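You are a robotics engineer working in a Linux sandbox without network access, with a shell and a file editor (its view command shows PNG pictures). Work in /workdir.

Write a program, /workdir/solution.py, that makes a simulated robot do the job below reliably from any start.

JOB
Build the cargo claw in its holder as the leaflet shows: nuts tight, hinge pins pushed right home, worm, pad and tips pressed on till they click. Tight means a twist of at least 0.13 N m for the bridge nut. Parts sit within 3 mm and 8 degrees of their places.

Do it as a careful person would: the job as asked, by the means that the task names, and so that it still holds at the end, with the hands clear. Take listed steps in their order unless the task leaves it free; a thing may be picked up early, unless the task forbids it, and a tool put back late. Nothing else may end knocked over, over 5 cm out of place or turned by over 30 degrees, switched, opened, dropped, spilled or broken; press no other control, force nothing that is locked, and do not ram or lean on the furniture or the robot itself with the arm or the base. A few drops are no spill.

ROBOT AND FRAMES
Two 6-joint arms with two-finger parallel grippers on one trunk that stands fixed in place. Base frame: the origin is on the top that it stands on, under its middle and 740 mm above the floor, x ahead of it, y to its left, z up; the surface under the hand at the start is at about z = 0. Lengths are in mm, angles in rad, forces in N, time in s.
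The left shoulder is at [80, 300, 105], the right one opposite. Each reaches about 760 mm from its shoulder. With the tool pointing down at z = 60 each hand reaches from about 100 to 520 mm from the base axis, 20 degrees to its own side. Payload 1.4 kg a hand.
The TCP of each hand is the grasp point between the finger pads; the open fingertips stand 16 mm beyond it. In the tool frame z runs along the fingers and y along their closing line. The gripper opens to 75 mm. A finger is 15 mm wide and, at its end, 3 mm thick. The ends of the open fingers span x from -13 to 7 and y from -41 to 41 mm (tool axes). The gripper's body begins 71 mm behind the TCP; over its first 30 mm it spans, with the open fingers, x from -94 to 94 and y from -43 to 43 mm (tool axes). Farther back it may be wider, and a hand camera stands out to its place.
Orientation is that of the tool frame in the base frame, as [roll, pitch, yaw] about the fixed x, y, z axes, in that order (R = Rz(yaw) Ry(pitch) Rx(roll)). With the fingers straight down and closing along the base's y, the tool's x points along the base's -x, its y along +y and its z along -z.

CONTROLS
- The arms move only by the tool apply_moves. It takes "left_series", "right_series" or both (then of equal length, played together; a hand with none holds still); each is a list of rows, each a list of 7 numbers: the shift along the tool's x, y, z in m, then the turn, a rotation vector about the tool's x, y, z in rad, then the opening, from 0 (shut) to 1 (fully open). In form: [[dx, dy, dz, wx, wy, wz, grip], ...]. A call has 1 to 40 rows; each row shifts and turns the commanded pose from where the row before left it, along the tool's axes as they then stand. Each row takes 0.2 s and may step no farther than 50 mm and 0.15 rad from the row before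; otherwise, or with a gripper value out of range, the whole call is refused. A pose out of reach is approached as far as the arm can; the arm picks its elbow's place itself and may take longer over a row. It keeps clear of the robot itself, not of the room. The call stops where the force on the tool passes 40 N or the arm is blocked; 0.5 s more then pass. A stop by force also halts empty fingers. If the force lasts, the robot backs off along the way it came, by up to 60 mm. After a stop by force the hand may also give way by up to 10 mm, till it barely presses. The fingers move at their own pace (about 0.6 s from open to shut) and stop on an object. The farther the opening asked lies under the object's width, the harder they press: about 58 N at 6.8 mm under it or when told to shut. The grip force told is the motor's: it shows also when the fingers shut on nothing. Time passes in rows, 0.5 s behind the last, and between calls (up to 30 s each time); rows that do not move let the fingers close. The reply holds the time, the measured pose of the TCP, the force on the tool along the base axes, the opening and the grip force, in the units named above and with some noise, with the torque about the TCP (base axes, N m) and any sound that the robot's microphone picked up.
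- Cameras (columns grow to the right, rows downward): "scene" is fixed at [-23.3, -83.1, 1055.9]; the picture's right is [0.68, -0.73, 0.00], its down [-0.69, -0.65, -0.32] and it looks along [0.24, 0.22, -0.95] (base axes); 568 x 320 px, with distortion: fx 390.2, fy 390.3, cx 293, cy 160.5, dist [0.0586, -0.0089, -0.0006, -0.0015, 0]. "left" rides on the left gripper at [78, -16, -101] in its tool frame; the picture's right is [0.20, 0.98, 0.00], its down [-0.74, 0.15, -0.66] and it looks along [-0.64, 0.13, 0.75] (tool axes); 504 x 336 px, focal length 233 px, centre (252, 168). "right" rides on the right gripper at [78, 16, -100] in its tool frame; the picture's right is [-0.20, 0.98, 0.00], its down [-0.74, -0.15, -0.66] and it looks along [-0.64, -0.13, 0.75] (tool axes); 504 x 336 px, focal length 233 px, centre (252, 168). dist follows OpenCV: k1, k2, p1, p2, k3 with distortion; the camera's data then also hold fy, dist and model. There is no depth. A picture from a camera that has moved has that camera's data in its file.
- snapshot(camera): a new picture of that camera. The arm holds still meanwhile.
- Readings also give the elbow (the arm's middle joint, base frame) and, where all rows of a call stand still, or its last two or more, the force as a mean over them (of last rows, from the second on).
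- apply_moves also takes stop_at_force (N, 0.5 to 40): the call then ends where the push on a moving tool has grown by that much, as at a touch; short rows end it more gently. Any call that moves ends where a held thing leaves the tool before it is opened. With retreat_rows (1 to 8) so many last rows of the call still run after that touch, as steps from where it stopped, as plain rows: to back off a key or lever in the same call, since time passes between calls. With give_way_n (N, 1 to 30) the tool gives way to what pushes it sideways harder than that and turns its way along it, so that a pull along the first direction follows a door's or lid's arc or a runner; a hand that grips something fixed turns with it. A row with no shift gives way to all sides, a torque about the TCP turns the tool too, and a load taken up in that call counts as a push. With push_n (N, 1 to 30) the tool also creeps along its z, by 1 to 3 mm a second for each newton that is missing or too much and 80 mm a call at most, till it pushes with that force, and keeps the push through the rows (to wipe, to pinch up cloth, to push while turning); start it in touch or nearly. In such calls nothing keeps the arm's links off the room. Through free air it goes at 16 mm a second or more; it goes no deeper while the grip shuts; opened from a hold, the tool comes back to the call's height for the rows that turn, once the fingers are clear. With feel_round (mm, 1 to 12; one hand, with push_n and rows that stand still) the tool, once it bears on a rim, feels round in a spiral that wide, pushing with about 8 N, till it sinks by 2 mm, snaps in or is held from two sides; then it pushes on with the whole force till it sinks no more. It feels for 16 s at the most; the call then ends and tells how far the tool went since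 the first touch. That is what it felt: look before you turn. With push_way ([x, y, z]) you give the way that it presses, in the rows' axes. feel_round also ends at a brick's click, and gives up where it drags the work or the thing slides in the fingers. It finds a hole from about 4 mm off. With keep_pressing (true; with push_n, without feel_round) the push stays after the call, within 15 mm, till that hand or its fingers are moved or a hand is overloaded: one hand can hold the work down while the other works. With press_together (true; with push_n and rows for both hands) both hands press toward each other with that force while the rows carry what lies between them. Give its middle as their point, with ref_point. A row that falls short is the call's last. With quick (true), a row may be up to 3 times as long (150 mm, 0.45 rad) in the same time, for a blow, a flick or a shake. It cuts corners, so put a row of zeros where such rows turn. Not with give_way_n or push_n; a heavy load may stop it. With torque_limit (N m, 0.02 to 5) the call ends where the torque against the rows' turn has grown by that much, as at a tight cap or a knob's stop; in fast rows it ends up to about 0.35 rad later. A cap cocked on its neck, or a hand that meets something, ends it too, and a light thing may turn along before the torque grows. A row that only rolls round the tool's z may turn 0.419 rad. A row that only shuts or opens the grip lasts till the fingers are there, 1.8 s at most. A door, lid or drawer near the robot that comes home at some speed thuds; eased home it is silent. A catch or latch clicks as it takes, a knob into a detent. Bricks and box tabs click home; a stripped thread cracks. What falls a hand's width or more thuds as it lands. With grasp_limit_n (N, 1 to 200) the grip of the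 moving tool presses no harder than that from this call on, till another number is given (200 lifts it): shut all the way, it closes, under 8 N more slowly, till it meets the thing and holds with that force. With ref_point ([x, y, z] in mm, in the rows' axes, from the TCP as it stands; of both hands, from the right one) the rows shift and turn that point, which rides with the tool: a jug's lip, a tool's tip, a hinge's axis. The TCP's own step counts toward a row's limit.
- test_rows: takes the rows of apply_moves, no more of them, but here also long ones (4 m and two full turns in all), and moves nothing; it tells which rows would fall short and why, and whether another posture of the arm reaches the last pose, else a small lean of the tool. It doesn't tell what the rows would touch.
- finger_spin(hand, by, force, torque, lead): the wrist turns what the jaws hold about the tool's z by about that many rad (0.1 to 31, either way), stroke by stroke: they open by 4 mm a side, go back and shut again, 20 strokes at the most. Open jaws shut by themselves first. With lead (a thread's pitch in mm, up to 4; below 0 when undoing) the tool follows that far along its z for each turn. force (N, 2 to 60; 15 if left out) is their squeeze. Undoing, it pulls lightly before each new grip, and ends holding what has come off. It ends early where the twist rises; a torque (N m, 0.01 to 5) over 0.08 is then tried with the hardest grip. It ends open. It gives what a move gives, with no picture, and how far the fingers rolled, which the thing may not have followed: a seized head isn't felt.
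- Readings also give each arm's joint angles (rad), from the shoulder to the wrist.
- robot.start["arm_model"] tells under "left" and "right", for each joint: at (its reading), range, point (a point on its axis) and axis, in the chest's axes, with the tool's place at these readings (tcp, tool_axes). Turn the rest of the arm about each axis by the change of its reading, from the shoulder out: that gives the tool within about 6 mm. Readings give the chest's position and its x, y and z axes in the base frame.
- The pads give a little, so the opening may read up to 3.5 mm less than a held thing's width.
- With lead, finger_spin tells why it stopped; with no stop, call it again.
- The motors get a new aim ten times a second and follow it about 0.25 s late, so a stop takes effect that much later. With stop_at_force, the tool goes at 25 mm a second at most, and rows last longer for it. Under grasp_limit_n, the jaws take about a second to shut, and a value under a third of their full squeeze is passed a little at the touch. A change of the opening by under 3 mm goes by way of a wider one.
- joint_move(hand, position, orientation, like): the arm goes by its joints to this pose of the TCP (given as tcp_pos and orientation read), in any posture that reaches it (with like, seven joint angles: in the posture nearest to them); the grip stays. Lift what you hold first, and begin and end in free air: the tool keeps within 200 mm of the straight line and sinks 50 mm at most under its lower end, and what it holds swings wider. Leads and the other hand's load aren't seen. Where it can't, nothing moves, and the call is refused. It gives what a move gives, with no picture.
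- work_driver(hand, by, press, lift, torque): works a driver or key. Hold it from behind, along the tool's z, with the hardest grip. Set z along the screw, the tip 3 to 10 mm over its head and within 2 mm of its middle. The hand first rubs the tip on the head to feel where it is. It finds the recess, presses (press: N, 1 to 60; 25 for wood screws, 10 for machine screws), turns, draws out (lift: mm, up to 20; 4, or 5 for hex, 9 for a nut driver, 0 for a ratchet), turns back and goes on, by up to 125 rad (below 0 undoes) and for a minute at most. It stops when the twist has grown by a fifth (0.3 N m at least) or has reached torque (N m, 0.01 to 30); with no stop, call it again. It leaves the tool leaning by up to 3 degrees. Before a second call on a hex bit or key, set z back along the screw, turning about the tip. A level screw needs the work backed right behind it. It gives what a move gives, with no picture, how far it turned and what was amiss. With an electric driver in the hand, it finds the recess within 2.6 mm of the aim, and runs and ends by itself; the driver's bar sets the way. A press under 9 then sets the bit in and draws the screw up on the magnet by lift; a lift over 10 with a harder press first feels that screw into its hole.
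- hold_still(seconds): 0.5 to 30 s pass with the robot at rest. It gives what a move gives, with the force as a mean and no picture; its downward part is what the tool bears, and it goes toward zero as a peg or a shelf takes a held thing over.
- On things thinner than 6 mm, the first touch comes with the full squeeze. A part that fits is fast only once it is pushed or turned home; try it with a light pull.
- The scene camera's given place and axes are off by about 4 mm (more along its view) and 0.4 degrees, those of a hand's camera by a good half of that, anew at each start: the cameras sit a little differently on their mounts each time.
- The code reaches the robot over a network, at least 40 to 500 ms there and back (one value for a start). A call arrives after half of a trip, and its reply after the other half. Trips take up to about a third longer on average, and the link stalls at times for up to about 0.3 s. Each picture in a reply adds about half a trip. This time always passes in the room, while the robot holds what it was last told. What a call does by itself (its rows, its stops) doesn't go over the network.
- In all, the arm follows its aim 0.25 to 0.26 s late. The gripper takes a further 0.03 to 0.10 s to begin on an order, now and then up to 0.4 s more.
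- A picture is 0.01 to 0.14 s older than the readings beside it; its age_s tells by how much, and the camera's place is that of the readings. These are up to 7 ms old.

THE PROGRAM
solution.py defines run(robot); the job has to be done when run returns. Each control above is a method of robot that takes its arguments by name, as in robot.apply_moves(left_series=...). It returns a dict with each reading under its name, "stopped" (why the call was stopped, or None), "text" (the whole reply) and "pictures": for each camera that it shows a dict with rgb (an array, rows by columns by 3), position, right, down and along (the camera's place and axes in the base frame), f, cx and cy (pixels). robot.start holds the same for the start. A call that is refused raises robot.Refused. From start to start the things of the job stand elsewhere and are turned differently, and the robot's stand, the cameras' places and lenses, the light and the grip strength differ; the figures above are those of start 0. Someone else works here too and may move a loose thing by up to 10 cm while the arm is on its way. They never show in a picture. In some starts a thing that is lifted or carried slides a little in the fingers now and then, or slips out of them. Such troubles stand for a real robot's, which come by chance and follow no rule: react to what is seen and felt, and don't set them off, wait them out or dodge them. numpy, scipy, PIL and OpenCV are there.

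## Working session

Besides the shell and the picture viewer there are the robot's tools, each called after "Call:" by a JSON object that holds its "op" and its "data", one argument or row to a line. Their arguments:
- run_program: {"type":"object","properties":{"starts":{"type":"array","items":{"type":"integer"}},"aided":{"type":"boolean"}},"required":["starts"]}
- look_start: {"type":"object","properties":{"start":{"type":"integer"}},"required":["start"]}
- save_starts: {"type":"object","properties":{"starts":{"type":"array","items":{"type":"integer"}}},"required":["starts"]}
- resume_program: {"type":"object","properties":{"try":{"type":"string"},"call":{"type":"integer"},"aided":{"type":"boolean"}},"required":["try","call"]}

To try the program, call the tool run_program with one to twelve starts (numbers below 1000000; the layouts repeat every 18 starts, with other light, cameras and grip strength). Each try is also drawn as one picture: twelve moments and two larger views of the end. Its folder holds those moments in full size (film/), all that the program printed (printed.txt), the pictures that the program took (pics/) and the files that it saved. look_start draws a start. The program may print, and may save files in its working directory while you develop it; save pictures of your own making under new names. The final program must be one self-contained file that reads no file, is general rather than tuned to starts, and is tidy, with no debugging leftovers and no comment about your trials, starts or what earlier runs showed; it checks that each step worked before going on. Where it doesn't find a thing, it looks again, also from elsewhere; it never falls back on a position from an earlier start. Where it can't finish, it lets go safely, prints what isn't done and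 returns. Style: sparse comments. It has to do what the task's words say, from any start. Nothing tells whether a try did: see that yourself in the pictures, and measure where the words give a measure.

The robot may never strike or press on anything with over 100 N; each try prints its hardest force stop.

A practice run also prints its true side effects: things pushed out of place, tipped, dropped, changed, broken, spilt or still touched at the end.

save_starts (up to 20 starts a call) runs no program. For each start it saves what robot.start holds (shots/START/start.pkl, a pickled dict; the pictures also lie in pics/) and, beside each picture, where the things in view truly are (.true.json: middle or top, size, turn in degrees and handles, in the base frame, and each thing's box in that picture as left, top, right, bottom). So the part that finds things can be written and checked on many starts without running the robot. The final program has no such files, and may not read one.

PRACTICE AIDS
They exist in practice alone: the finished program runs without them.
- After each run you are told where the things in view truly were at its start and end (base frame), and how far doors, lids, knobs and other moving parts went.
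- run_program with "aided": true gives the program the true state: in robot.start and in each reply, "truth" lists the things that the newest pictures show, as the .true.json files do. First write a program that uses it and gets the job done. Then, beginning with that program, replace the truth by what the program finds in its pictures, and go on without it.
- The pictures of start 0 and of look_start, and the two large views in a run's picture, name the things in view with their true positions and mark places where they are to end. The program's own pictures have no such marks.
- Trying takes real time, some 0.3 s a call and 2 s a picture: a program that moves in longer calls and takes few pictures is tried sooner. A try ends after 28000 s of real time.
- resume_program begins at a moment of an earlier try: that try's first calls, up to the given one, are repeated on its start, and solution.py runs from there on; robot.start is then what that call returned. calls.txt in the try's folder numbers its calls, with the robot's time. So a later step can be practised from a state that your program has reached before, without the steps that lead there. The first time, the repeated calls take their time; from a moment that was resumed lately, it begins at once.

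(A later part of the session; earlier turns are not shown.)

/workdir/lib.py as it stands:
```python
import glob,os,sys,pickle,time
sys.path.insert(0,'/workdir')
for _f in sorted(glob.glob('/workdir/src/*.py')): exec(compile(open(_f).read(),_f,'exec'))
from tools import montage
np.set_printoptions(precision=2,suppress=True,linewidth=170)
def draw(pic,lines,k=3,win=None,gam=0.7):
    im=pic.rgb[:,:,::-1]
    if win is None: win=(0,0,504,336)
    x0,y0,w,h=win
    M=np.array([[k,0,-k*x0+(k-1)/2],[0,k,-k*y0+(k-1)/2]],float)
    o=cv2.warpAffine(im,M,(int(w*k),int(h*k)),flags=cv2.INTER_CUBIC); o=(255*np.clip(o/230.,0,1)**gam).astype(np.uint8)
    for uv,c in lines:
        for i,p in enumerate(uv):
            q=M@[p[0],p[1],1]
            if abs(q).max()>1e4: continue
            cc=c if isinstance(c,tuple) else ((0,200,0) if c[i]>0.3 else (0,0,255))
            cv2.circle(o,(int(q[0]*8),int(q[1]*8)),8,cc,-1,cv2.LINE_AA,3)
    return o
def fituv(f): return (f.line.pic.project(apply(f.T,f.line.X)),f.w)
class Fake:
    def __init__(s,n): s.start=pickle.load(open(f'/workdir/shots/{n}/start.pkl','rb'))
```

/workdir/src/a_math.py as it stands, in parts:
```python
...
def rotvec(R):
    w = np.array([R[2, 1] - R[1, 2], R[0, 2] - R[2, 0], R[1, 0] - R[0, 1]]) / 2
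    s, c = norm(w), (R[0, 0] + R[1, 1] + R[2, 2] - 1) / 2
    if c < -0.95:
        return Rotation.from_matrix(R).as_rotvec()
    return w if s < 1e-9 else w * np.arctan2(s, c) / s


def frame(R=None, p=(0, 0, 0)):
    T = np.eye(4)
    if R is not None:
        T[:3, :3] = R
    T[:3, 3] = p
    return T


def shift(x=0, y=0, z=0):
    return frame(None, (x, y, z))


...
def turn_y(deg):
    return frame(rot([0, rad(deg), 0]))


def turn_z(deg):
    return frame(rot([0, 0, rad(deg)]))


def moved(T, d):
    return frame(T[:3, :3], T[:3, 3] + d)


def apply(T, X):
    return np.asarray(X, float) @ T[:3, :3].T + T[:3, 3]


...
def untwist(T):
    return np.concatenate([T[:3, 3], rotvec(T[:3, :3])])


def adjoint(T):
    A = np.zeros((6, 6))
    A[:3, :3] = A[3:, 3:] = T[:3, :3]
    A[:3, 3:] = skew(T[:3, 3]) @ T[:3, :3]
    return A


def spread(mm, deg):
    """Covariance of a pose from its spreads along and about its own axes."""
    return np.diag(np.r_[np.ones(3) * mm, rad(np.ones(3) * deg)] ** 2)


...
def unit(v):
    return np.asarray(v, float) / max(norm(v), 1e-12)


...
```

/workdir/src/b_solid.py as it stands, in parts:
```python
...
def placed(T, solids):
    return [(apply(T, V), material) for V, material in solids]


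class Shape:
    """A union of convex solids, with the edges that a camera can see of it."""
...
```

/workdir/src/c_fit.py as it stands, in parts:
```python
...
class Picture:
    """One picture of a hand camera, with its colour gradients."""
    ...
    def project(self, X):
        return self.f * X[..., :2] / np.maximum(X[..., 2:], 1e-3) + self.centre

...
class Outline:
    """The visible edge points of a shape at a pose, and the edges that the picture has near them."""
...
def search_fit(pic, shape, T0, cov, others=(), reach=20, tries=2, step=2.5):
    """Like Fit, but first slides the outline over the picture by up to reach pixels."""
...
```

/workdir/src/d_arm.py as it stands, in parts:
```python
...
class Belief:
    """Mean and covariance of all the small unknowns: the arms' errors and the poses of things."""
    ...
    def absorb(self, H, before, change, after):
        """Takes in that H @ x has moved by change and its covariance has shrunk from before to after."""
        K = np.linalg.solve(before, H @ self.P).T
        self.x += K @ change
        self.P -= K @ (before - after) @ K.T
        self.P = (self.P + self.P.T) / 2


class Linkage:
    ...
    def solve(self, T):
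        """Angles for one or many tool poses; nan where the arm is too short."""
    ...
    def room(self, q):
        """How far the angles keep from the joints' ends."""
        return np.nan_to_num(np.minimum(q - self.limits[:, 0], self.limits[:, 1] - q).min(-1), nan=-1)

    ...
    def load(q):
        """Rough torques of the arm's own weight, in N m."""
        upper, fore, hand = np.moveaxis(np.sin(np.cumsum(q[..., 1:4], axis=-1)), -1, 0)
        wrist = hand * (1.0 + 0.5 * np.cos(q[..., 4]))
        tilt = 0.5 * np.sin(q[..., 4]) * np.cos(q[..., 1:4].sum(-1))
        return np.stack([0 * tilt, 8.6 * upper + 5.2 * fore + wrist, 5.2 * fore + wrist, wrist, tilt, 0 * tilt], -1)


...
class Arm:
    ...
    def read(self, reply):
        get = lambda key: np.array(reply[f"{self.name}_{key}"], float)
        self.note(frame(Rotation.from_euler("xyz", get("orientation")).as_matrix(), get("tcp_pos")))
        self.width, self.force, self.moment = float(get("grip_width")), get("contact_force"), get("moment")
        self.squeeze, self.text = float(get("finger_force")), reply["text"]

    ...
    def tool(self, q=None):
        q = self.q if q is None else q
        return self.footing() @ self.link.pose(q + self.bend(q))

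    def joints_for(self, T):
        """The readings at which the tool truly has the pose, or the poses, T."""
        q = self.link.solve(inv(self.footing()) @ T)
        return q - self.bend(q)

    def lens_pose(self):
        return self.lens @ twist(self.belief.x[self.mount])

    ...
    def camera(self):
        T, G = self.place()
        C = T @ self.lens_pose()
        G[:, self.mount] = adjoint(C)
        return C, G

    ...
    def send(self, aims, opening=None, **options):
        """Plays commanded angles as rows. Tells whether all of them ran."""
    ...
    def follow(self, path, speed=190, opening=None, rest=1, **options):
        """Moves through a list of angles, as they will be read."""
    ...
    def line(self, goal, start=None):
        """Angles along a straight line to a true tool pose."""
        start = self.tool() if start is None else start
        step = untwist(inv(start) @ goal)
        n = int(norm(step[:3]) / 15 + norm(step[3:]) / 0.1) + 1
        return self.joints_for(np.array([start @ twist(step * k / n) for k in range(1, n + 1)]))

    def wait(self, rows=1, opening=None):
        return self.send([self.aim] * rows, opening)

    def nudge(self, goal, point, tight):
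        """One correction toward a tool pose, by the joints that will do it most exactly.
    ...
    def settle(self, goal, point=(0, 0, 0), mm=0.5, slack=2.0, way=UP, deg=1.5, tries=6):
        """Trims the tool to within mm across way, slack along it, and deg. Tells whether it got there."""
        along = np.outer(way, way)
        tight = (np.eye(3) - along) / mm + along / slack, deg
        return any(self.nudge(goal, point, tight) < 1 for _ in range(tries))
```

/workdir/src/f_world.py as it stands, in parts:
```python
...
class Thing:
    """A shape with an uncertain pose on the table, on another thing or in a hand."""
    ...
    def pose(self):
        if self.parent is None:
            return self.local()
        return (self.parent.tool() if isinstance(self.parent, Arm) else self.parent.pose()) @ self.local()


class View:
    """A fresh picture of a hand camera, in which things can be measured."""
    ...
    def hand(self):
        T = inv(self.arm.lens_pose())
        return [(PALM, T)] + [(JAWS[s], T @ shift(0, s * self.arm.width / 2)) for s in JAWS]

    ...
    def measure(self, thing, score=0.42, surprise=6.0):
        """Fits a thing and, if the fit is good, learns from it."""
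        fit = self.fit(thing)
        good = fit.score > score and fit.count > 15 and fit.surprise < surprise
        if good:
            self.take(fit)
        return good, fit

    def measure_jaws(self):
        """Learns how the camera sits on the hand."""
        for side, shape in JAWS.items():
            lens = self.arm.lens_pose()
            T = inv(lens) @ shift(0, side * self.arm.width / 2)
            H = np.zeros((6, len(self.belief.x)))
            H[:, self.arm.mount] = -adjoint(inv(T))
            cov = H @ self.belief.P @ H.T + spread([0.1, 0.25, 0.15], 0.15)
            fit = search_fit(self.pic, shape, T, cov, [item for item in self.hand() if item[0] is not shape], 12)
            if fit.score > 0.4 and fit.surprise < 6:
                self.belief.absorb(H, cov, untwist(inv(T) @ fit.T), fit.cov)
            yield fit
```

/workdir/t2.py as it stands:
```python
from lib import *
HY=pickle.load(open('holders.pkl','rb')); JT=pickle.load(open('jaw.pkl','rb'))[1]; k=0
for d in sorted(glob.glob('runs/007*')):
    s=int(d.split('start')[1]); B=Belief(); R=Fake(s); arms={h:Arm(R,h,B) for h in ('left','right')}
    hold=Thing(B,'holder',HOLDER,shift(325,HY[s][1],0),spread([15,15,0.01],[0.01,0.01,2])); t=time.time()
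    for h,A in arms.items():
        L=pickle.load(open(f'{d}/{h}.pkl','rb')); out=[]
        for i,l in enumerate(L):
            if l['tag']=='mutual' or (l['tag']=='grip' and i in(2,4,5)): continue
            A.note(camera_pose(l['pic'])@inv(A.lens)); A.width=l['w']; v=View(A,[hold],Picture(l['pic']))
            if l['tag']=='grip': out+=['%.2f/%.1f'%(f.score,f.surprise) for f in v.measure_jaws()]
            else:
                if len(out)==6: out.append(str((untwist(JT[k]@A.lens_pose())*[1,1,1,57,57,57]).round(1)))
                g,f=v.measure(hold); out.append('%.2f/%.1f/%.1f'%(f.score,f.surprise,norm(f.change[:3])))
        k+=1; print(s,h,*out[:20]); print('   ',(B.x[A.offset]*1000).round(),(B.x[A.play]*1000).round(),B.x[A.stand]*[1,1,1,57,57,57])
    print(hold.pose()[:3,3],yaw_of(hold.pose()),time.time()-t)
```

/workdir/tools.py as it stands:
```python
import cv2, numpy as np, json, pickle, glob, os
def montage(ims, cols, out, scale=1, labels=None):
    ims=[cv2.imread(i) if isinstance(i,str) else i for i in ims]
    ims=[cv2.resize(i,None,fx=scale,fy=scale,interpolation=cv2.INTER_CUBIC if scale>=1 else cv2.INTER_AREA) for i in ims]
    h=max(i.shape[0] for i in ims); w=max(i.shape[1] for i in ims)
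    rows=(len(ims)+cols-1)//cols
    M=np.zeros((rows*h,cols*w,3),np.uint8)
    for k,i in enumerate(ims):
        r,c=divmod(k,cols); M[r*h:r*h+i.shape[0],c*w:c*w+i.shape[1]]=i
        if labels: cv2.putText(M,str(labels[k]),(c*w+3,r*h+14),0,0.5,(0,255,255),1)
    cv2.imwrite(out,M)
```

View /workdir/v/a.png

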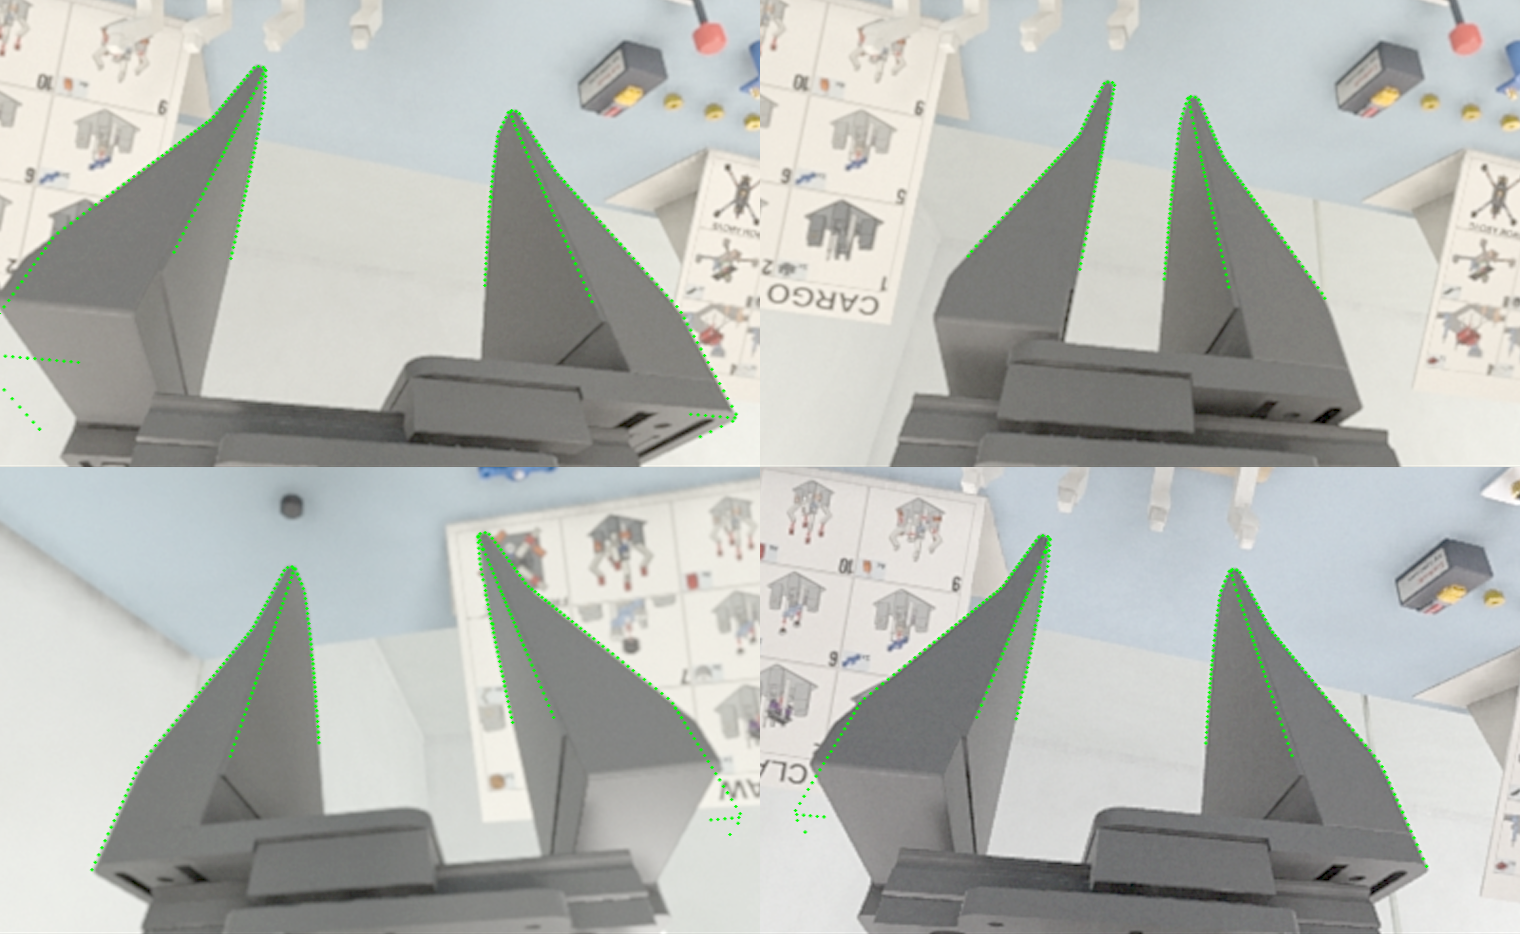

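```bash
cd /workdir && python - <<'EOF'
import re
s=open('src/f_world.py').read()
i=s.index('    def measure_jaws')
s=s[:i]+'''    def measure_jaws(self):
        """Learns from the sight of the jaws' blades how the camera sits on the hand."""
        blades = Shape([s for side in JAWS for s in placed(shift(0, side * self.arm.width / 2), JAWS[side].solids[:4])])
        T, H = inv(self.arm.lens_pose()), np.zeros((6, len(self.belief.x)))
        H[:, self.arm.mount] = -adjoint(inv(T))
        cov = H @ self.belief.P @ H.T + spread(0.15, 0.1)
        fit = search_fit(self.pic, blades, T, cov, [(PALM, T)], 14)
        if fit.score > 0.45 and fit.surprise < 6:
            self.belief.absorb(H, cov, untwist(inv(T) @ fit.T), fit.cov)
        return fit
'''
open('src/f_world.py','w').write(s)
s=open('t2.py').read().replace("for f in v.measure_jaws()]","for f in [v.measure_jaws()]]").replace("len(out)==6","len(out)==3").replace('out[:20]','out[:12]'); open('t2.py','w').write(s)
EOF
python t2.py | grep -v '^    '
```

```text
12 left 0.71/1.8 0.76/0.3 0.77/1.2 [-0.   0.3 -0.1  0.1  0.   0. ] 0.74/1.2/15.5 0.67/2.1/1.0 0.74/1.7/1.0 0.64/2.0/1.5 0.71/1.4/1.1 0.72/1.4/1.1 0.72/1.8/1.3 0.70/2.1/1.3
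12 right 0.68/2.7 0.71/0.4 0.73/0.6 [-0.2  0.1  0.   0.   0.1 -0. ] 0.62/0.6/6.2 0.61/1.7/2.0 0.68/1.6/3.4 0.70/1.7/1.4 0.63/1.2/1.2 0.70/2.0/2.3 0.69/2.9/3.3 0.60/1.9/1.1
[320.28 -63.9    0.  ] 0.46536556808935103 2.8468713760375977
13 left 0.72/2.6 0.74/0.4 0.73/0.5 [ 0.2  0.2 -0.2  0.1 -0.1  0. ] 0.70/1.3/17.5 0.66/1.8/4.4 0.66/2.7/4.2 0.70/4.4/2.7 0.68/2.8/3.0 0.69/2.3/2.6 0.67/1.7/1.6 0.66/2.7/3.9
13 right 0.72/1.5 0.76/0.3 0.75/1.0 [-0.1 -0.   0.  -0.   0.  -0. ] 0.76/1.6/1.6 0.69/1.8/1.5 0.70/3.6/6.7 0.73/4.0/0.6 0.76/3.1/3.8 0.75/1.5/1.0 0.72/2.0/2.1 0.72/1.8/0.8
[328.26  33.19  -0.  ] -0.6876500168600288 2.5027589797973633
15 left 0.74/1.5 0.75/1.5 0.74/0.6 [ 0.  -0.  -0.1  0.  -0.  -0. ] 0.69/1.2/4.8 0.68/1.6/2.0 0.72/1.6/1.0 0.66/1.6/1.4 0.71/1.4/0.6 0.69/1.8/1.3 0.66/2.5/2.1 0.71/1.5/1.7
15 right 0.64/2.1 0.68/1.8 0.71/1.7 [ 0.  -0.2 -0.  -0.1 -0.   0. ] 0.67/1.7/11.9 0.65/1.1/1.6 0.65/1.4/1.2 0.64/1.6/3.0 0.64/1.2/0.9 0.64/1.7/1.4 0.63/1.8/1.1 0.69/1.1/0.7
[323.88 -70.49   0.  ] -0.03928984159725258 2.7950692176818848
2 left 0.73/0.9 0.76/0.4 0.75/0.8 [ 0.1  0.1 -0.   0.1 -0.1  0. ] 0.63/0.8/11.5 0.63/1.3/1.2 0.67/1.7/1.6 0.64/3.2/5.3 0.62/3.4/3.8 0.69/1.9/1.6 0.66/3.9/1.9 0.67/3.6/2.8
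2 right 0.70/1.3 0.72/0.3 0.72/0.8 [ 0.   0.   0.2  0.1 -0.  -0. ] 0.67/3.2/20.5 0.65/1.6/1.8 0.67/2.1/1.3 0.72/1.7/2.2 0.68/1.2/0.9 0.68/1.3/1.8 0.69/1.0/0.9 0.71/1.5/1.0
[ 331.38 -161.39    0.  ] 2.1375110036026626 3.0152504444122314
5 left 0.71/1.0 0.74/0.6 0.75/1.3 [ 0.   0.1 -0.   0.  -0.  -0. ] 0.71/1.6/4.0 0.72/1.5/1.0 0.73/0.8/1.1 0.72/1.9/1.0 0.68/1.0/1.8 0.66/1.2/1.3 0.68/1.0/1.2 0.70/1.0/0.7
5 right 0.67/1.8 0.74/0.5 0.74/1.3 [-0.2 -0.   0.  -0.   0.1 -0. ] 0.71/1.7/16.8 0.73/1.5/1.5 0.72/1.0/1.9 0.72/1.6/1.1 0.74/1.0/0.7 0.71/0.7/0.4 0.72/1.1/1.6 0.73/0.8/0.9
[314.69 -20.43   0.  ] -0.5180462212923707 2.6154346466064453
9 left 0.74/1.5 0.75/0.7 0.75/1.7 [-0.1 -0.  -0.1 -0.   0.  -0.1] 0.73/1.2/15.4 0.69/2.6/4.5 0.70/5.2/4.5 0.71/2.0/1.5 0.72/3.8/1.0 0.71/2.9/2.9 0.69/4.9/1.7 0.72/3.2/4.7
9 right 0.70/1.0 0.75/0.8 0.76/1.7 [ 0.1 -0.1  0.  -0.  -0.   0. ] 0.72/2.2/16.7 0.74/5.7/4.4 0.76/4.2/5.5 0.74/2.1/3.3 0.74/5.9/2.4 0.69/3.1/1.8 0.75/3.7/1.7 0.70/3.1/1.8
[312.7  -18.12  -0.  ] 0.17486617185239214 2.843627452850342
```

```bash
cd /workdir && cat >> lib.py <<'EOF'
DOWN=np.diag([-1,1,-1.])
def lean(a,t,p=(0,0,0),roll=0): return frame((turn_z(a)@turn_y(-t)@turn_z(roll))[:3,:3]@DOWN,p)
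def which(robot):
    p=robot.start['pictures']['scene']['position']
    return int(np.argmin([np.linalg.norm(pickle.load(open(f'/workdir/shots/{s}/start.pkl','rb'))['pictures']['scene']['position']-p) for s in range(18)]))
def notes(t): return [l for l in t.split('\n') if l.strip() and not any(l.startswith(k) for k in ('clock','left_','right_','chest')) and 'allow a turn' not in l]
LOG=open('log.txt','w') if 'runs' in os.getcwd() else sys.stdout
def log(*a): print(*a,file=LOG,flush=True)
EOF
cat > solution.py <<'EOF'
import sys; sys.path.insert(0,'/workdir')
from lib import *
def run(robot):
    s=which(robot); hy=pickle.load(open('/workdir/holders.pkl','rb'))[s][1]; B=Belief(); rng=np.random.default_rng(s); pics=[]
    L,R=Arm(robot,'left',B),Arm(robot,'right',B); hold=Thing(B,'holder',HOLDER,shift(325,hy,0),spread([15,15,0.01],[0.01,0.01,2]))
    def go(A,T,**k):
        q=A.joints_for(T)
        if A.link.room(q)<0.02: log('unreachable',T[:3,3],q); return False
        return A.follow([q],**k)
    def look(A,tag):
        v=View(A,[hold]); pics.append(dict(tag=tag,h=A.name,pic=dict(rgb=v.pic.rgb,f=v.pic.f,cx=252,cy=168),q=A.q.copy(),C=A.camera()[0],other=(R if A is L else L).tool(),ow=(R if A is L else L).width,w=A.width)); return v
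    for A in (L,R):
        A.follow(A.line(lean(0,20,A.tool()[:3,3]+[0,0,80]))); go(A,lean(0,20,[280,A.link.base[1],230]))
        for w in (75,35,12): A.wait(1,w); log(look(A,'jaw').measure_jaws().score)
        az=np.degrees(np.arctan2(hy-A.link.base[1],270))
        for roll,t,d,z in ((0,15,90,180),(70,5,70,160),(-70,5,70,160),(0,25,30,170)):
            T=lean(az,t,[325,hy,z],roll); T=moved(T,unit(T[:3,0]*[1,1,0])*d)
            if go(A,T,rest=2): g,f=look(A,'holder').measure(hold); log(g,f.score,f.surprise,f.change)
        go(A,lean(0,20,[280,A.link.base[1],230]))
    A=R; P0=np.array([235,-320,0.])
    for k in range(10):
        T=lean(rng.uniform(-30,30),rng.uniform(0,25),P0+[rng.uniform(0,120),rng.uniform(-80,80),rng.uniform(90,120)],0)@turn_z(0)
        T=lean(rng.uniform(-70,70),rng.uniform(0,20),T[:3,3])
        if not go(A,moved(T,[0,0,25])): continue
        A.follow(A.line(T),speed=60); log('goal',k,(A.lag*1000).round().tolist())
        for it in range(6):
            E=A.tool(); e=np.r_[T[:3,3]-E[:3,3],np.degrees(rotvec(T[:3,:3]@E[:3,:3].T))]; q=A.q.copy(); 
            al=np.outer(UP,UP); n=A.nudge(T,(0,0,0),((np.eye(3)-al)/0.4+al/2,1.5)); log('  ',e,'%.1f'%n,((A.aim-q)*1000).round(),((A.q-q)*1000).round())
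            if n<1: break
        for it in range(2):
            time.sleep(0.5); A.wait(1); log('   rest',T[:3,3]-A.tool()[:3,3])
    T=lean(0,0,P0+[0,0,40]); go(A,moved(T,[0,0,40]),opening=0); A.follow(A.line(moved(T,[0,0,-20])),speed=40); A.settle(moved(T,[0,0,-20]))
    def show(tag): log(tag,A.tool()[:3,3],'e',((A.aim-A.q)*1000).round(),'F',A.force,A.moment,notes(A.text))
    show('start'); a0=A.aim.copy(); q0=A.q.copy()
    for d in (20,40,60,80,100,120):
        ok=A.send([a0+[0,d/1000,0,0,0,0]]*3); show('j2+%d'%d)
        if not ok or A.force[2]>25: break
    A.follow(A.line(moved(T,[0,0,-20])),speed=40); A.settle(moved(T,[0,0,-20])); c0=A.link.pose(A.aim); show('again')
    for d in (8,16,24,32,40,50):
        ok=A.send([A.link.solve(moved(c0,[0,0,-d]))]*3); show('z-%d'%d)
        if not ok or A.force[2]>25: break
    for mode in (dict(stop_at_force=6),dict(push_n=15),dict(push_n=8,feel_round=3)):
        A.follow(A.line(moved(T,[0,0,20])),speed=60); A.follow(A.line(moved(T,[0,0,-20])),speed=40); show('before')
        rows=[[0,0,0.004,0,0,0,0]]*10 if 'stop_at_force' in mode else [[0,0,0,0,0,0,0]]*15
        r=robot.apply_moves(right_series=rows,**mode); A.read(r); show(str(mode)+str(r['stopped'])+' t%.1f'%r['clock']); A.aim=A.q.copy()
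        A.wait(3); show('zero rows'); A.follow(A.line(moved(T,[0,0,40])),speed=60); show('lifted'); A.follow(A.line(moved(T,[0,0,20])),speed=60); show('down')
        C=A.link.pose(A.q); t=time.time()
        r=robot.joint_move(hand='right',position=C[:3,3].tolist(),orientation=Rotation.from_matrix(C[:3,:3]).as_euler('xyz').tolist()); A.aim=A.q.copy(); A.read(r); show('joint_move t%.1f'%r['clock'])
    go(A,moved(T,[0,0,100]),opening=12); go(R,lean(0,20,[280,-300,230]))
    go(R,lean(60,40,[240,-130,300])); L.wait(1,12)
    for roll in (0,-45,-90,-115,45,90,115):
        if go(L,lean(-55,25,[290,30,215],roll)) : look(R,'mutual')
    pickle.dump(pics,open('pics.pkl','wb'))
EOF
```

```text
(no output)
```

Call:
{"op": "run_program", "data": {
  "starts": [12,9]
}}

```text
start 12: the program ran to its end; ended at 224 s after 152 calls; force stops 0; side effects: none; picture: runs/008_start12/film.png
truly, at the start (base frame, mm): claw servo middle [318.0, -221.0, 22.0], turned 66.0 degrees; bronze bush middle [382.0, -359.0, 5.0], turned 30.0 degrees; bearing bridge middle [141.0, -424.0, 9.0], turned -43.0 degrees; toothed finger middle [332.0, 282.0, 61.0], turned 3.0 degrees; hinge pin middle [152.0, 246.0, 6.0], turned -53.0 degrees; toothed finger middle [336.0, 224.0, 61.0], turned 3.0 degrees; hinge pin middle [180.0, 64.0, 6.0], turned -100.0 degrees; toothed finger middle [339.0, 166.0, 61.0], turned 3.0 degrees; hinge pin middle [237.0, 121.0, 6.0], turned -99.0 degrees; toothed finger middle [342.0, 108.0, 61.0], turned 3.0 degrees; hinge pin middle [252.0, 52.0, 6.0], turned -93.0 degrees; worm gear middle [114.0, -55.0, 16.0], turned -84.0 degrees; bridge nut middle [352.0, -296.0, 7.0], turned -132.0 degrees; bridge nut middle [341.0, -354.0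, 7.0], turned 174.0 degrees; palm pad middle [359.0, -450.0, 8.0], turned 51.0 degrees; rubber tip middle [375.0, -203.0, 10.0], turned 169.0 degrees
truly, at the end (base frame, mm): claw servo middle [318.0, -221.0, 22.0], turned 66.0 degrees; bronze bush middle [382.0, -359.0, 5.0], turned 30.0 degrees; bearing bridge middle [141.0, -424.0, 9.0], turned -43.0 degrees; toothed finger middle [332.0, 282.0, 61.0], turned 3.0 degrees; hinge pin middle [152.0, 246.0, 6.0], turned -53.0 degrees; toothed finger middle [336.0, 224.0, 61.0], turned 3.0 degrees; hinge pin middle [180.0, 64.0, 6.0], turned -100.0 degrees; toothed finger middle [339.0, 166.0, 61.0], turned 3.0 degrees; hinge pin middle [237.0, 121.0, 6.0], turned -99.0 degrees; toothed finger middle [342.0, 108.0, 61.0], turned 3.0 degrees; hinge pin middle [252.0, 52.0, 6.0], turned -93.0 degrees; worm gear middle [114.0, -55.0, 16.0], turned -84.0 degrees; bridge nut middle [352.0, -296.0, 7.0], turned -132.0 degrees; bridge nut middle [341.0, -354.0, 7.0], turned 174.0 degrees; palm pad middle [359.0, -450.0, 8.0], turned 51.0 degrees; rubber tip middle [375.0, -203.0, 10.0], turned 169.0 degrees

start 9: the program ran to its end; ended at 249 s after 171 calls; force stops 0; side effects: none; picture: runs/008_start9/film.png
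truly, at the start (base frame, mm): claw servo middle [154.0, 45.0, 22.0], turned -48.0 degrees; bronze bush middle [335.0, -153.0, 5.0], turned 94.0 degrees; bearing bridge middle [333.0, 88.0, 9.0], turned -132.0 degrees; toothed finger middle [434.0, 333.0, 61.0], turned 27.0 degrees; hinge pin middle [272.0, 295.0, 6.0], turned -75.0 degrees; toothed finger middle [459.0, 282.0, 61.0], turned 27.0 degrees; hinge pin middle [133.0, 190.0, 6.0], turned -85.0 degrees; toothed finger middle [485.0, 230.0, 61.0], turned 27.0 degrees; hinge pin middle [180.0, 145.0, 6.0], turned -70.0 degrees; toothed finger middle [511.0, 178.0, 61.0], turned 27.0 degrees; hinge pin middle [320.0, 176.0, 6.0], turned -117.0 degrees; worm gear middle [239.0, -184.0, 16.0], turned 172.0 degrees; bridge nut middle [206.0, -124.0, 7.0], turned 154.0 degrees; bridge nut middle [298.0, -154.0, 7.0], turned -115.0 degrees; palm pad middle [330.0, -423.0, 8.0], turned 93.0 degrees; rubber tip middle [340.0, -293.0, 10.0], turned -23.0 degrees
truly, at the end (base frame, mm): claw servo middle [154.0, 45.0, 22.0], turned -48.0 degrees; bronze bush middle [335.0, -153.0, 5.0], turned 94.0 degrees; bearing bridge middle [333.0, 88.0, 9.0], turned -132.0 degrees; toothed finger middle [434.0, 333.0, 61.0], turned 27.0 degrees; hinge pin middle [272.0, 295.0, 6.0], turned -75.0 degrees; toothed finger middle [459.0, 282.0, 61.0], turned 27.0 degrees; hinge pin middle [133.0, 190.0, 6.0], turned -85.0 degrees; toothed finger middle [485.0, 230.0, 61.0], turned 27.0 degrees; hinge pin middle [180.0, 145.0, 6.0], turned -70.0 degrees; toothed finger middle [511.0, 178.0, 61.0], turned 27.0 degrees; hinge pin middle [320.0, 176.0, 6.0], turned -117.0 degrees; worm gear middle [239.0, -184.0, 16.0], turned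 172.0 degrees; bridge nut middle [206.0, -124.0, 7.0], turned 154.0 degrees; bridge nut middle [298.0, -154.0, 7.0], turned -115.0 degrees; palm pad middle [330.0, -423.0, 8.0], turned 93.0 degrees; rubber tip middle [340.0, -293.0, 10.0], turned -23.0 degrees
```

```bash
cd /workdir && cut -c1-190 runs/008_start12/log.txt
```

```text
0.7136569699080649
0.7313933554571169
0.7568817978235518
True 0.6868218507354172 1.4261135254331607 [ -3.33 -14.61   0.83  -0.03  -0.     0.02]
unreachable [258.01 -81.41 160.  ] [-1.    0.66  0.55  1.79  0.01 -1.3 ]
unreachable [363.41  -2.58 160.  ] [-0.88  0.66  0.56  1.79  0.02  1.25]
True 0.7290631654251734 4.046372308709437 [-4.22  0.13  2.07  0.    0.01  0.  ]
0.6724701340596336
0.7319620311967369
0.7304741817205856
True 0.652970174028348 1.292528308683734 [-1.86 -7.31 -4.73 -0.01  0.    0.01]
True 0.646334688087904 1.441640881774627 [-1.89 -1.32  0.71 -0.    0.01 -0.  ]
True 0.6866413221003381 1.6538428695052136 [ 0.38  2.03  0.94  0.01 -0.    0.  ]
True 0.7065918294669556 2.9133834094433135 [-2.19  0.16  0.95  0.    0.01 -0.  ]
goal 0 [[5.0, 18.0, 19.0, 18.0, 14.0, 16.0], [6.0, 17.0, 15.0, 15.0, 14.0, 15.0]]
   [-0.52 -0.5  -1.05 -0.03  0.07  0.03] 1.9 [  0.  22.   0.   0.   0. -30.] [  4.  11.   2.  -4.   1. -12.]
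   [-0.65  0.14  1.01 -0.02 -0.37 -0.45] 1.8 [  0. -24.   0.  18.   0.   0.] [  0. -12.  -2.   3.  -0.  -1.]
   [-0.61  0.1  -1.16  0.16  0.12 -0.49] 1.7 [ 0. 22.  0. 18.  0.  0.] [ 0. 10.  1.  5.  1.  1.]
   [ 0.42 -0.23  0.61 -0.05 -0.54 -0.46] 1.3 [ -9. -23.   0.   0.   0.  31.] [-2. -2. -2.  4. -0. 18.]
   [ 0.35 -1.   -0.1  -0.24 -0.42  0.44] 2.7 [ -7.   0.   0. -21.   0. -26.] [ -1.   1.   1.  -4.   0. -11.]
   [ 0.31 -0.43  0.26 -0.14 -0.45  0.05] 1.4 [  0.   0.   0. -20.   0. -22.] [ -0.  -1.   1.  -3.  -1. -13.]
   rest [0.13 0.11 0.15]
   rest [0.13 0.11 0.05]
goal 1 [[6.0, 18.0, 19.0, 18.0, 14.0, 16.0], [6.0, 17.0, 16.0, 15.0, 14.0, 15.0]]
   [ 0.15 -0.6  -0.83  0.11 -0.17 -0.21] 1.6 [-9. 20.  0.  0.  0. 25.] [-0. -1.  1. -2.  2. 15.]
   [-0.33 -0.67 -0.64  0.15 -0.08  0.7 ] 1.9 [ -8.   0.   0.   0.   0. -22.] [ -1.  -1.  -1.   0.  -1. -12.]
   [ 0.   -0.37 -0.94  0.16 -0.08  0.18] 1.1 [-7. 20.  0.  0.  0.  0.] [-0.  2. -0.  0. -0. -0.]
   [-0.   -0.27 -0.34  0.1  -0.19  0.19] 0.7 [-7. 18.  0. -0.  0.  0.] [0. 0. 0. 0. 0. 0.]
   rest [ 0.3  -0.37 -0.03]
   rest [ 0.4  -0.37  0.07]
goal 2 [[6.0, 18.0, 19.0, 18.0, 14.0, 16.0], [6.0, 17.0, 16.0, 15.0, 14.0, 15.0]]
   [-0.06  0.66 -0.33 -0.04 -0.12  0.27] 1.7 [9. 0. 0. 0. 0. 0.] [ 2. -1.  0. -3. -0. -0.]
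   [-0.55  0.16 -0.43 -0.08  0.06  0.17] 1.5 [  8.   0.   0.   0.   0. -28.] [  3.   0.  -0.   0.   1. -13.]
   [-0.23  0.07 -0.43  0.08 -0.03 -0.54] 0.7 [  6.  -0.   0.  -0.  -1. -15.] [0. 0. 0. 0. 0. 0.]
   rest [-0.17 -0.01 -0.46]
   rest [-0.17 -0.01 -0.46]
goal 3 [[6.0, 18.0, 18.0, 19.0, 15.0, 16.0], [6.0, 16.0, 17.0, 15.0, 14.0, 15.0]]
   [-0.73 -0.01 -0.36  0.17 -0.23 -0.37] 1.9 [ 0.  0.  0.  0. 19. 35.] [ 0.  3. -2.  1.  5. 19.]
   [-0.58 -0.2  -0.32  0.05 -0.43  0.53] 1.6 [  0.   0.   0.  18.   0. -27.] [  2.  -0.   0.   1.  -2. -14.]
   [-0.58  0.03 -0.33  0.16 -0.38 -0.09] 1.5 [ 0.  0.  0.  0. 18. 31.] [ 1. -2.  2. -0.  6. 19.]
   [ 0.11 -0.23 -0.34  0.15 -0.55  0.8 ] 0.9 [-1.  2. -2.  0. 12. 12.] [0. 0. 0. 0. 0. 0.]
   rest [ 0.04 -0.21 -0.42]
   rest [-0.06 -0.21 -0.52]
goal 4 [[6.0, 18.0, 18.0, 19.0, 15.0, 16.0], [7.0, 16.0, 17.0, 15.0, 14.0, 15.0]]
   [ 0.73  0.56  0.97 -0.   -0.34  0.38] 2.4 [  9. -22.   0. -22.   0.   0.] [ 3. -1. -1. -4. -1. -0.]
   [-0.35 -0.33  0.78 -0.02 -0.05  0.2 ] 1.3 [  0. -21.   0.   0.   0. -26.] [ -1.  -0.   0.   1.   1. -12.]
   [ 0.17  0.27  0.78  0.05 -0.11 -0.32] 0.9 [  1. -21.  -0.  -1.  -1. -13.] [0. 0. 0. 0. 0. 0.]
   rest [0.17 0.27 0.68]
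   rest [0.17 0.27 0.58]
goal 5 [[6.0, 18.0, 18.0, 18.0, 15.0, 16.0], [7.0, 16.0, 16.0, 15.0, 14.0, 15.0]]
   [ 0.04 -0.43  0.55  0.23  0.   -0.46] 1.2 [-7.  0.  0.  0.  0.  0.] [ 0. -3.  2. -4.  1. -2.]
   [-0.28 -0.24  0.62  0.33  0.17 -0.57] 1.1 [-8.  0.  0.  0.  0. 25.] [ 0.  0. -0.  0.  2. 20.]
   [-0.39 -0.83  0.62  0.27  0.17  0.4 ] 2.3 [  0.   0.   0.   0.   0. -35.] [  2.  -0.   0.  -0.   0. -21.]
   [-0.18  0.    0.62  0.4   0.16 -0.64] 0.8 [ -2.   0.  -0.   0.  -0. -13.] [0. 0. 0. 0. 0. 0.]
   rest [-0.29  0.03  0.55]
   rest [-0.29  0.03  0.55]
goal 6 [[6.0, 18.0, 18.0, 17.0, 15.0, 16.0], [7.0, 16.0, 16.0, 15.0, 14.0, 15.0]]
   [-0.2   1.06  1.67  0.15 -0.25 -0.16] 2.8 [ 10. -25.   0.   0.   0.  22.] [ 4. -4.  0.  1.  1. 11.]
   [ 0.23 -0.41  0.68  0.1  -0.11  0.02] 1.2 [  0.   0.   0.   0.   0. -25.] [ -2.  -0.   2.  -2.  -1. -15.]
   [ 0.24 -0.11  1.19  0.16 -0.1  -0.66] 1.0 [  0. -23.   0.   0.   0. -19.] [ 1. -3. -4.  3.  0. -6.]
   [-0.23 -0.12 -0.29  0.21  0.16 -1.03] 1.0 [ -1. -20.   4.  -3.  -0. -13.] [0. 0. 0. 0. 0. 0.]
   rest [-0.12 -0.11 -0.48]
   rest [-0.12 -0.11 -0.48]
goal 7 [[6.0, 18.0, 18.0, 18.0, 14.0, 16.0], [7.0, 16.0, 16.0, 15.0, 14.0, 15.0]]
   [ 0.54 -0.73  0.48 -0.09 -0.35 -0.34] 2.3 [ -8.   0.   0.   0.   0. -31.] [ -2.   0.  -0.  -1.  -0. -19.]
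   [-0.36  0.06  0.5   0.   -0.14 -1.33] 1.3 [ 0.  0.  0.  0.  0. 25.] [ 1.  0. -0. -0.  0. 12.]
   [-0.1  -0.06  0.49 -0.03 -0.22 -0.82] 0.7 [-1. -0.  0.  0. -0. 13.] [0. 0. 0. 0. 0. 0.]
   rest [-0.1  -0.06  0.49]
   rest [-0.1  -0.06  0.49]
goal 8 [[6.0, 18.0, 17.0, 17.0, 14.0, 16.0], [7.0, 15.0, 15.0, 15.0, 13.0, 15.0]]
   [ 0.04 -0.86  2.06 -0.02 -0.18  0.12] 2.4 [  0. -25.   0.   0.   0. -34.] [  2.  -7.  -1.  -1.   2. -23.]
   [-0.2   0.29  0.35  0.32  0.18 -1.03] 1.2 [-8.  0.  0.  0.  0. 33.] [-1.  2. -1.  1.  1. 24.]
   [-0.21 -0.51  0.49  0.16  0.11  0.18] 1.4 [-8.  0.  0.  0.  0.  0.] [-0.  0. -0.  0. -0. -0.]
   [-0.21 -0.41  0.49  0.16  0.11  0.18] 1.2 [  0.   0.   0.   0.   0. -25.] [  3.  -2.   3.  -2.   1. -12.]
   [ 0.12  0.02  0.84  0.27  0.12 -0.32] 0.6 [ -3.   2.  -3.   2.  -1. -13.] [0. 0. 0. 0. 0. 0.]
   rest [ 0.03 -0.07  0.84]
   rest [0.03 0.02 0.84]
goal 9 [[6.0, 18.0, 17.0, 17.0, 14.0, 16.0], [7.0, 15.0, 15.0, 15.0, 13.0, 15.0]]
   [ 0.05 -0.1   0.19 -0.25 -0.07  0.04] 0.3 [  6.   1.  15. -15.  13.   0.] [0. 0. 0. 0. 0. 0.]
   rest [-0.15  0.1   0.89]
   rest [-0.05  0.    0.99]
start [ 234.58 -320.09   19.54] e [ 1. 12. -1. -0.  0.  1.] F [ 0.2 -0.4  0.1] [0.01 0.01 0.02] []
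j2+20 [ 233.12 -319.9    17.18] e [ 0. 17. -1. -1. -0.  0.] F [ 0.3 -0.6  3.1] [-0.01 -0.06 -0.02] []
j2+40 [ 233.6  -319.93   16.71] e [ 1. 25.  7. -7.  1.  1.] F [-1.1 -0.4  6.6] [-0.01 -0.07  0.01] []
j2+60 [ 233.86 -319.84   16.64] e [  2.  29.  18. -16.   1.   0.] F [-0.5 -1.1  9.1] [-0.01 -0.06 -0.01] []
j2+80 [ 233.98 -320.04   16.55] e [  3.  41.  23. -21.   0.   1.] F [-0.6  0.7 13. ] [-0.03 -0.12 -0.01] []
j2+100 [ 234.31 -319.92   16.48] e [  2.  43.  36. -31.   1.   2.] F [ 0.5  0.  16.4] [-0.02 -0.15 -0.03] []
j2+120 [ 234.44 -319.93   16.41] e [  2.  52.  44. -39.   0.   2.] F [ 1.8 -0.6 19.6] [-0.03 -0.18  0.  ] []
again [ 235.23 -320.27   20.16] e [  1. -16.  13. -13.   3.   4.] F [ 1.3 -0.7  0.8] [0.03 0.03 0.02] []
z-8 [ 234.86 -319.99   17.12] e [  0.  -1.  23. -34.   3.   3.] F [ 1.7 -0.5  5. ] [-0.01  0.07  0.03] []
z-16 [ 234.86 -319.99   16.72] e [  0.  16.  42. -70.   3.   3.] F [ 1.3 -1.5 13. ] [ 0.04  0.13 -0.03] []
z-24 [ 234.7  -320.1    16.35] e [  -1.   37.   59. -105.    1.    2.] F [ 1.7  0.7 21.5] [0.04 0.14 0.  ] []
z-32 [ 232.95 -319.84   14.76] e [   0.   54.   72. -142.    3.    3.] F [ 1.6  0.7 29.5] [0.02 0.21 0.01] []
before [ 234.64 -320.07   20.33] e [  1.  10.  16. -18.   0.   1.] F [-0.4  0.1  1.4] [0.   0.02 0.01] []
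{'stop_at_force': 6}stopped in row 4 (right hand): the force on the tool changed by as much as was asked; the commanded pose now lies on the row's line, as far along as the tool got t153.8 [
zero rows [ 233.62 -320.05   17.51] e [ 0.  0. -0. -1. -0. -2.] F [-0.4 -0.1 -0.3] [-0.01 -0.04  0.05] []
lifted [ 233.2  -319.9    79.33] e [ -1. -16. -19.   9.  -1.  -2.] F [-0.6  0.  -1.2] [-0.01 -0.01 -0.02] []
down [ 233.75 -320.11   59.45] e [ -1.   6.  14. -18.  -2.  -1.] F [-0.5 -0.4  0.2] [-0.02  0.03  0.  ] []
joint_move t159.3 [ 233.92 -320.2    59.48] e [ 1.  1. -0.  1.  0.  1.] F [0.6 0.3 0.3] [ 0.   -0.02  0.  ] []
before [ 235.09 -320.28   19.71] e [ -1.  13.  12. -13.  -2.   0.] F [ 0.2 -0.2  0.2] [-0.02  0.04  0.01] []
{'push_n': 15}None t165.8 [ 234.89 -320.19   16.91] e [-1.  9.  4. -0. -2. -0.] F [ 0.3 -0.8 14.2] [ 0.02  0.1  -0.02] []
zero rows [ 234.9  -320.19   16.91] e [-0. -1.  1. -1. -0. -0.] F [ 0.  -0.9 14.2] [0.   0.09 0.  ] []
lifted [ 232.82 -319.78   65.84] e [  3. -25. -66.  65.  -1.  -0.] F [-0.5  1.  -1.5] [-0.02 -0.02  0.  ] []
down [ 232.86 -319.84   46.07] e [ -0. -15. -27.  35.  -2.  -1.] F [-0.2  1.1  0.2] [-0.03  0.02 -0.03] []
joint_move t171.3 [ 232.98 -320.02   46.06] e [-2.  2. -1.  1. -2. -0.] F [ 0.  -0.4  0. ] [ 0.05 -0.03 -0.02] []
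before [ 235.19 -320.23   19.91] e [  1.  13.  12. -12.  -2.  -1.] F [-0.1 -0.6  1. ] [0.   0.07 0.01] []
{'push_n': 8, 'feel_round': 3}None t191.9 [ 234.72 -321.     17.23] e [15.  5.  6. -3.  6. 11.] F [1.2 2.7 9.6] [0.02 0.05 0.03] ['the right tool went since the first touch: [0.0, -0.1, 0.0]
zero rows [ 234.73 -321.03   17.23] e [ 1. -0.  0. -0.  1. -2.] F [0.9 2.  7.6] [-0.01  0.04  0.03] []
lifted [ 231.81 -320.83   72.64] e [  9. -17. -47.  36.   7.  10.] F [-0.5  0.9 -1.1] [ 0.01 -0.01  0.02] []
down [ 231.79 -322.34   52.24] e [ 12.   2. -14.  10.   4.  20.] F [-0.3  0.   0.2] [0.02 0.02 0.  ] []
joint_move t197.3 [ 232.12 -322.21   52.3 ] e [ 1. -1.  1.  0.  2.  1.] F [ 0.8  0.3 -0.2] [0.   0.03 0.  ] []
```

```bash
cd /workdir
grep -A30 -n "^start " runs/008_start9/log.txt | cut -c1-150 | head -14; grep -c . runs/008_start9/log.txt; grep -A4 "^goal [1-4]" runs/008_start9/log.txt | cut -c1-130; python - <<'EOF'
from lib import *
P=[p for p in pickle.load(open('runs/008_start12/pics.pkl','rb')) if p['tag']=='mutual']; ims=[]
for p in P:
    pic=Picture(p['pic']); T=inv(p['C'])@p['other']; L=[]
    for sh,U in [(JAWS[s],T@shift(0,s*p['ow']/2)) for s in JAWS]: L.append((Outline(pic,sh,U,step=4).uv,(0,255,0)))
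    L.append((pic.project(apply(T,[[78,-16,-101]])),(0,0,255))); uv=pic.project(apply(T,[-10,0,-70]))
    ims.append(draw(pic,L,2,(uv[0]-125,max(uv[1]-125,0),250,230),0.5)[::-1,::-1])
montage(ims,3,'v/a.png')
EOF
```

```text
91:start [ 234.79 -319.71   20.2 ] e [ 5. 16. -1.  0. -1. -2.] F [ 0.6 -0.6  0.6] [0.01 0.04 0.01] []
92-j2+20 [ 233.24 -319.56   16.97] e [ 5. 15. -1.  1. -1.  1.] F [-1.3 -0.3  4.8] [-0.04 -0.06 -0.01] []
93-j2+40 [ 233.58 -319.64   16.54] e [ 7. 26.  5. -4. -1.  1.] F [-0.4 -0.6  8.1] [-0.03 -0.08 -0.02] []
94-j2+60 [ 233.63 -319.71   16.3 ] e [ 5. 37. 10. -9. -2.  1.] F [ 0.  -0.8 11.6] [-0.02 -0.1  -0.03] []
95-j2+80 [ 233.66 -319.81   16.22] e [  5.  47.  17. -15.  -2.   1.] F [ 0.3 -0.3 12.6] [-0.01 -0.1   0.01] []
96-j2+100 [ 233.82 -319.82   15.91] e [  5.  49.  28. -25.  -3.   0.] F [ 1.  -0.2 17.9] [ 0.03 -0.15 -0.06] []
97-j2+120 [ 234.   -319.5    15.74] e [  2.  58.  35. -31.  -5.  -0.] F [ 1.1 -1.2 21.3] [ 0.   -0.17 -0.05] []
98-again [ 234.88 -319.99   19.69] e [-3. 16. -2.  4. -1.  6.] F [-0.5 -0.5  0.7] [ 0.02 -0.03  0.02] []
99-z-8 [ 234.27 -319.74   16.91] e [ -5.  22.  15. -25.  -2.   2.] F [ 0.8 -0.6 10.4] [-0.01  0.07  0.01] []
100-z-16 [ 234.19 -319.63   16.2 ] e [ -2.  39.  32. -59.  -1.   3.] F [-0.5  0.6 17.8] [0.03 0.11 0.01] []
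101-z-24 [ 233.91 -319.52   15.43] e [ -3.  56.  50. -95.  -2.   3.] F [ 0.2 -1.8 25.4] [-0.02  0.18 -0.01] []
102-before [ 234.32 -319.79   19.39] e [-5. 10.  7. -9. -6. -8.] F [ 0.8 -0.1  1.5] [ 0.02  0.02 -0.05] []
103-{'stop_at_force': 6}stopped in row 4 (right hand): the force on the tool changed by as much as was asked; the commanded pose now lies on the row's
104-zero rows [ 234.9  -319.71   17.48] e [ 0. -1.  0. -2. -0.  0.] F [0.3 0.2 1.6] [0.   0.   0.02] []
119
goal 1 [[6.0, 18.0, 23.0, 16.0, 14.0, 16.0], [7.0, 19.0, 14.0, 18.0, 14.0, 16.0]]
   [-0.05 -0.37  1.1  -0.12 -0.02  0.09] 1.1 [ -7. -23.   0.   0.   0. -19.] [-1. -6. -0. -2.  0. -6.]
   [-0.44  0.04  0.14 -0.06  0.31  0.09] 1.1 [  0.   0.   0.   0.   0. -24.] [ -1.   1.  -1.   1.  -1. -15.]
   [ 0.19  0.28  0.15 -0.02  0.03 -0.73] 1.0 [ 1. -1.  1. -1.  1. -9.] [0. 0. 0. 0. 0. 0.]
   rest [0.24 0.4  0.12]
--
goal 2 [[6.0, 18.0, 22.0, 15.0, 13.0, 16.0], [7.0, 19.0, 13.0, 17.0, 14.0, 16.0]]
   [ 0.43 -0.19  1.22 -0.01 -0.02 -0.23] 1.3 [  0. -25.   0.   0.   0. -23.] [ -1. -13.  -3.   1.  -1.  -5.]
   [-0.24 -0.2  -1.68 -0.1   0.76 -0.52] 1.3 [-8. 28.  0.  0.  0. 24.] [-1. 13.  4. -4.  3. 15.]
   [ 0.21 -0.39  1.45 -0.02  0.09  0.03] 1.3 [  0. -24.   0.   0.   0. -24.] [ -2. -10.  -1.   1.  -2. -15.]
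   [-0.16 -0.22 -0.29 -0.06  0.58 -0.55] 0.9 [  2. -14.   1.  -1.   2. -10.] [0. 0. 0. 0. 0. 0.]
--
goal 3 [[6.0, 18.0, 22.0, 14.0, 13.0, 16.0], [6.0, 19.0, 12.0, 17.0, 14.0, 15.0]]
   [ 1.1   0.24  1.45  0.26 -0.24  0.22] 2.9 [  0. -23.   0. -19.   0.   0.] [-0. -2. -1. -7.  0.  1.]
   [-0.79  0.02  0.94  0.19  0.26  0.26] 2.1 [  0. -22.   0.  20.   0.  17.] [ 1. -6.  2.  4.  2.  8.]
   [ 0.36 -0.34  0.05  0.14  0.3   0.65] 1.3 [  0.   0.   0.   0.   0. -27.] [ -0.   0.   1.  -0.  -1. -12.]
   [ 0.33 -0.02  0.34  0.19  0.29  0.27] 0.9 [  0.  -0.  -1.   0.   1. -15.] [0. 0. 0. 0. 0. 0.]
--
goal 4 [[6.0, 18.0, 22.0, 14.0, 13.0, 16.0], [6.0, 19.0, 12.0, 17.0, 14.0, 15.0]]
   [ 0.65 -1.57  0.08  0.06 -0.08 -0.51] 4.3 [-13.   0.   0. -16.   0.   0.] [-4. -1.  1. -2. -1. -1.]
   [ 0.57 -0.79  0.27  0.03 -0.01 -0.34] 2.4 [ -7.   0.   0.   0.   0. -30.] [ -2.   0.  -0.   1.   0. -15.]
   [ 0.24  0.17  0.25  0.1  -0.02 -1.07] 1.0 [ -8.   0.   0. -17.   0.  31.] [ 1.  1. -1. -6.  0. 21.]
   [-0.85 -0.64  0.44  0.05  0.24 -0.2 ] 2.7 [-9.  0.  0. 21.  0.  0.] [-3. -1.  1.  1. -1.  3.]
```

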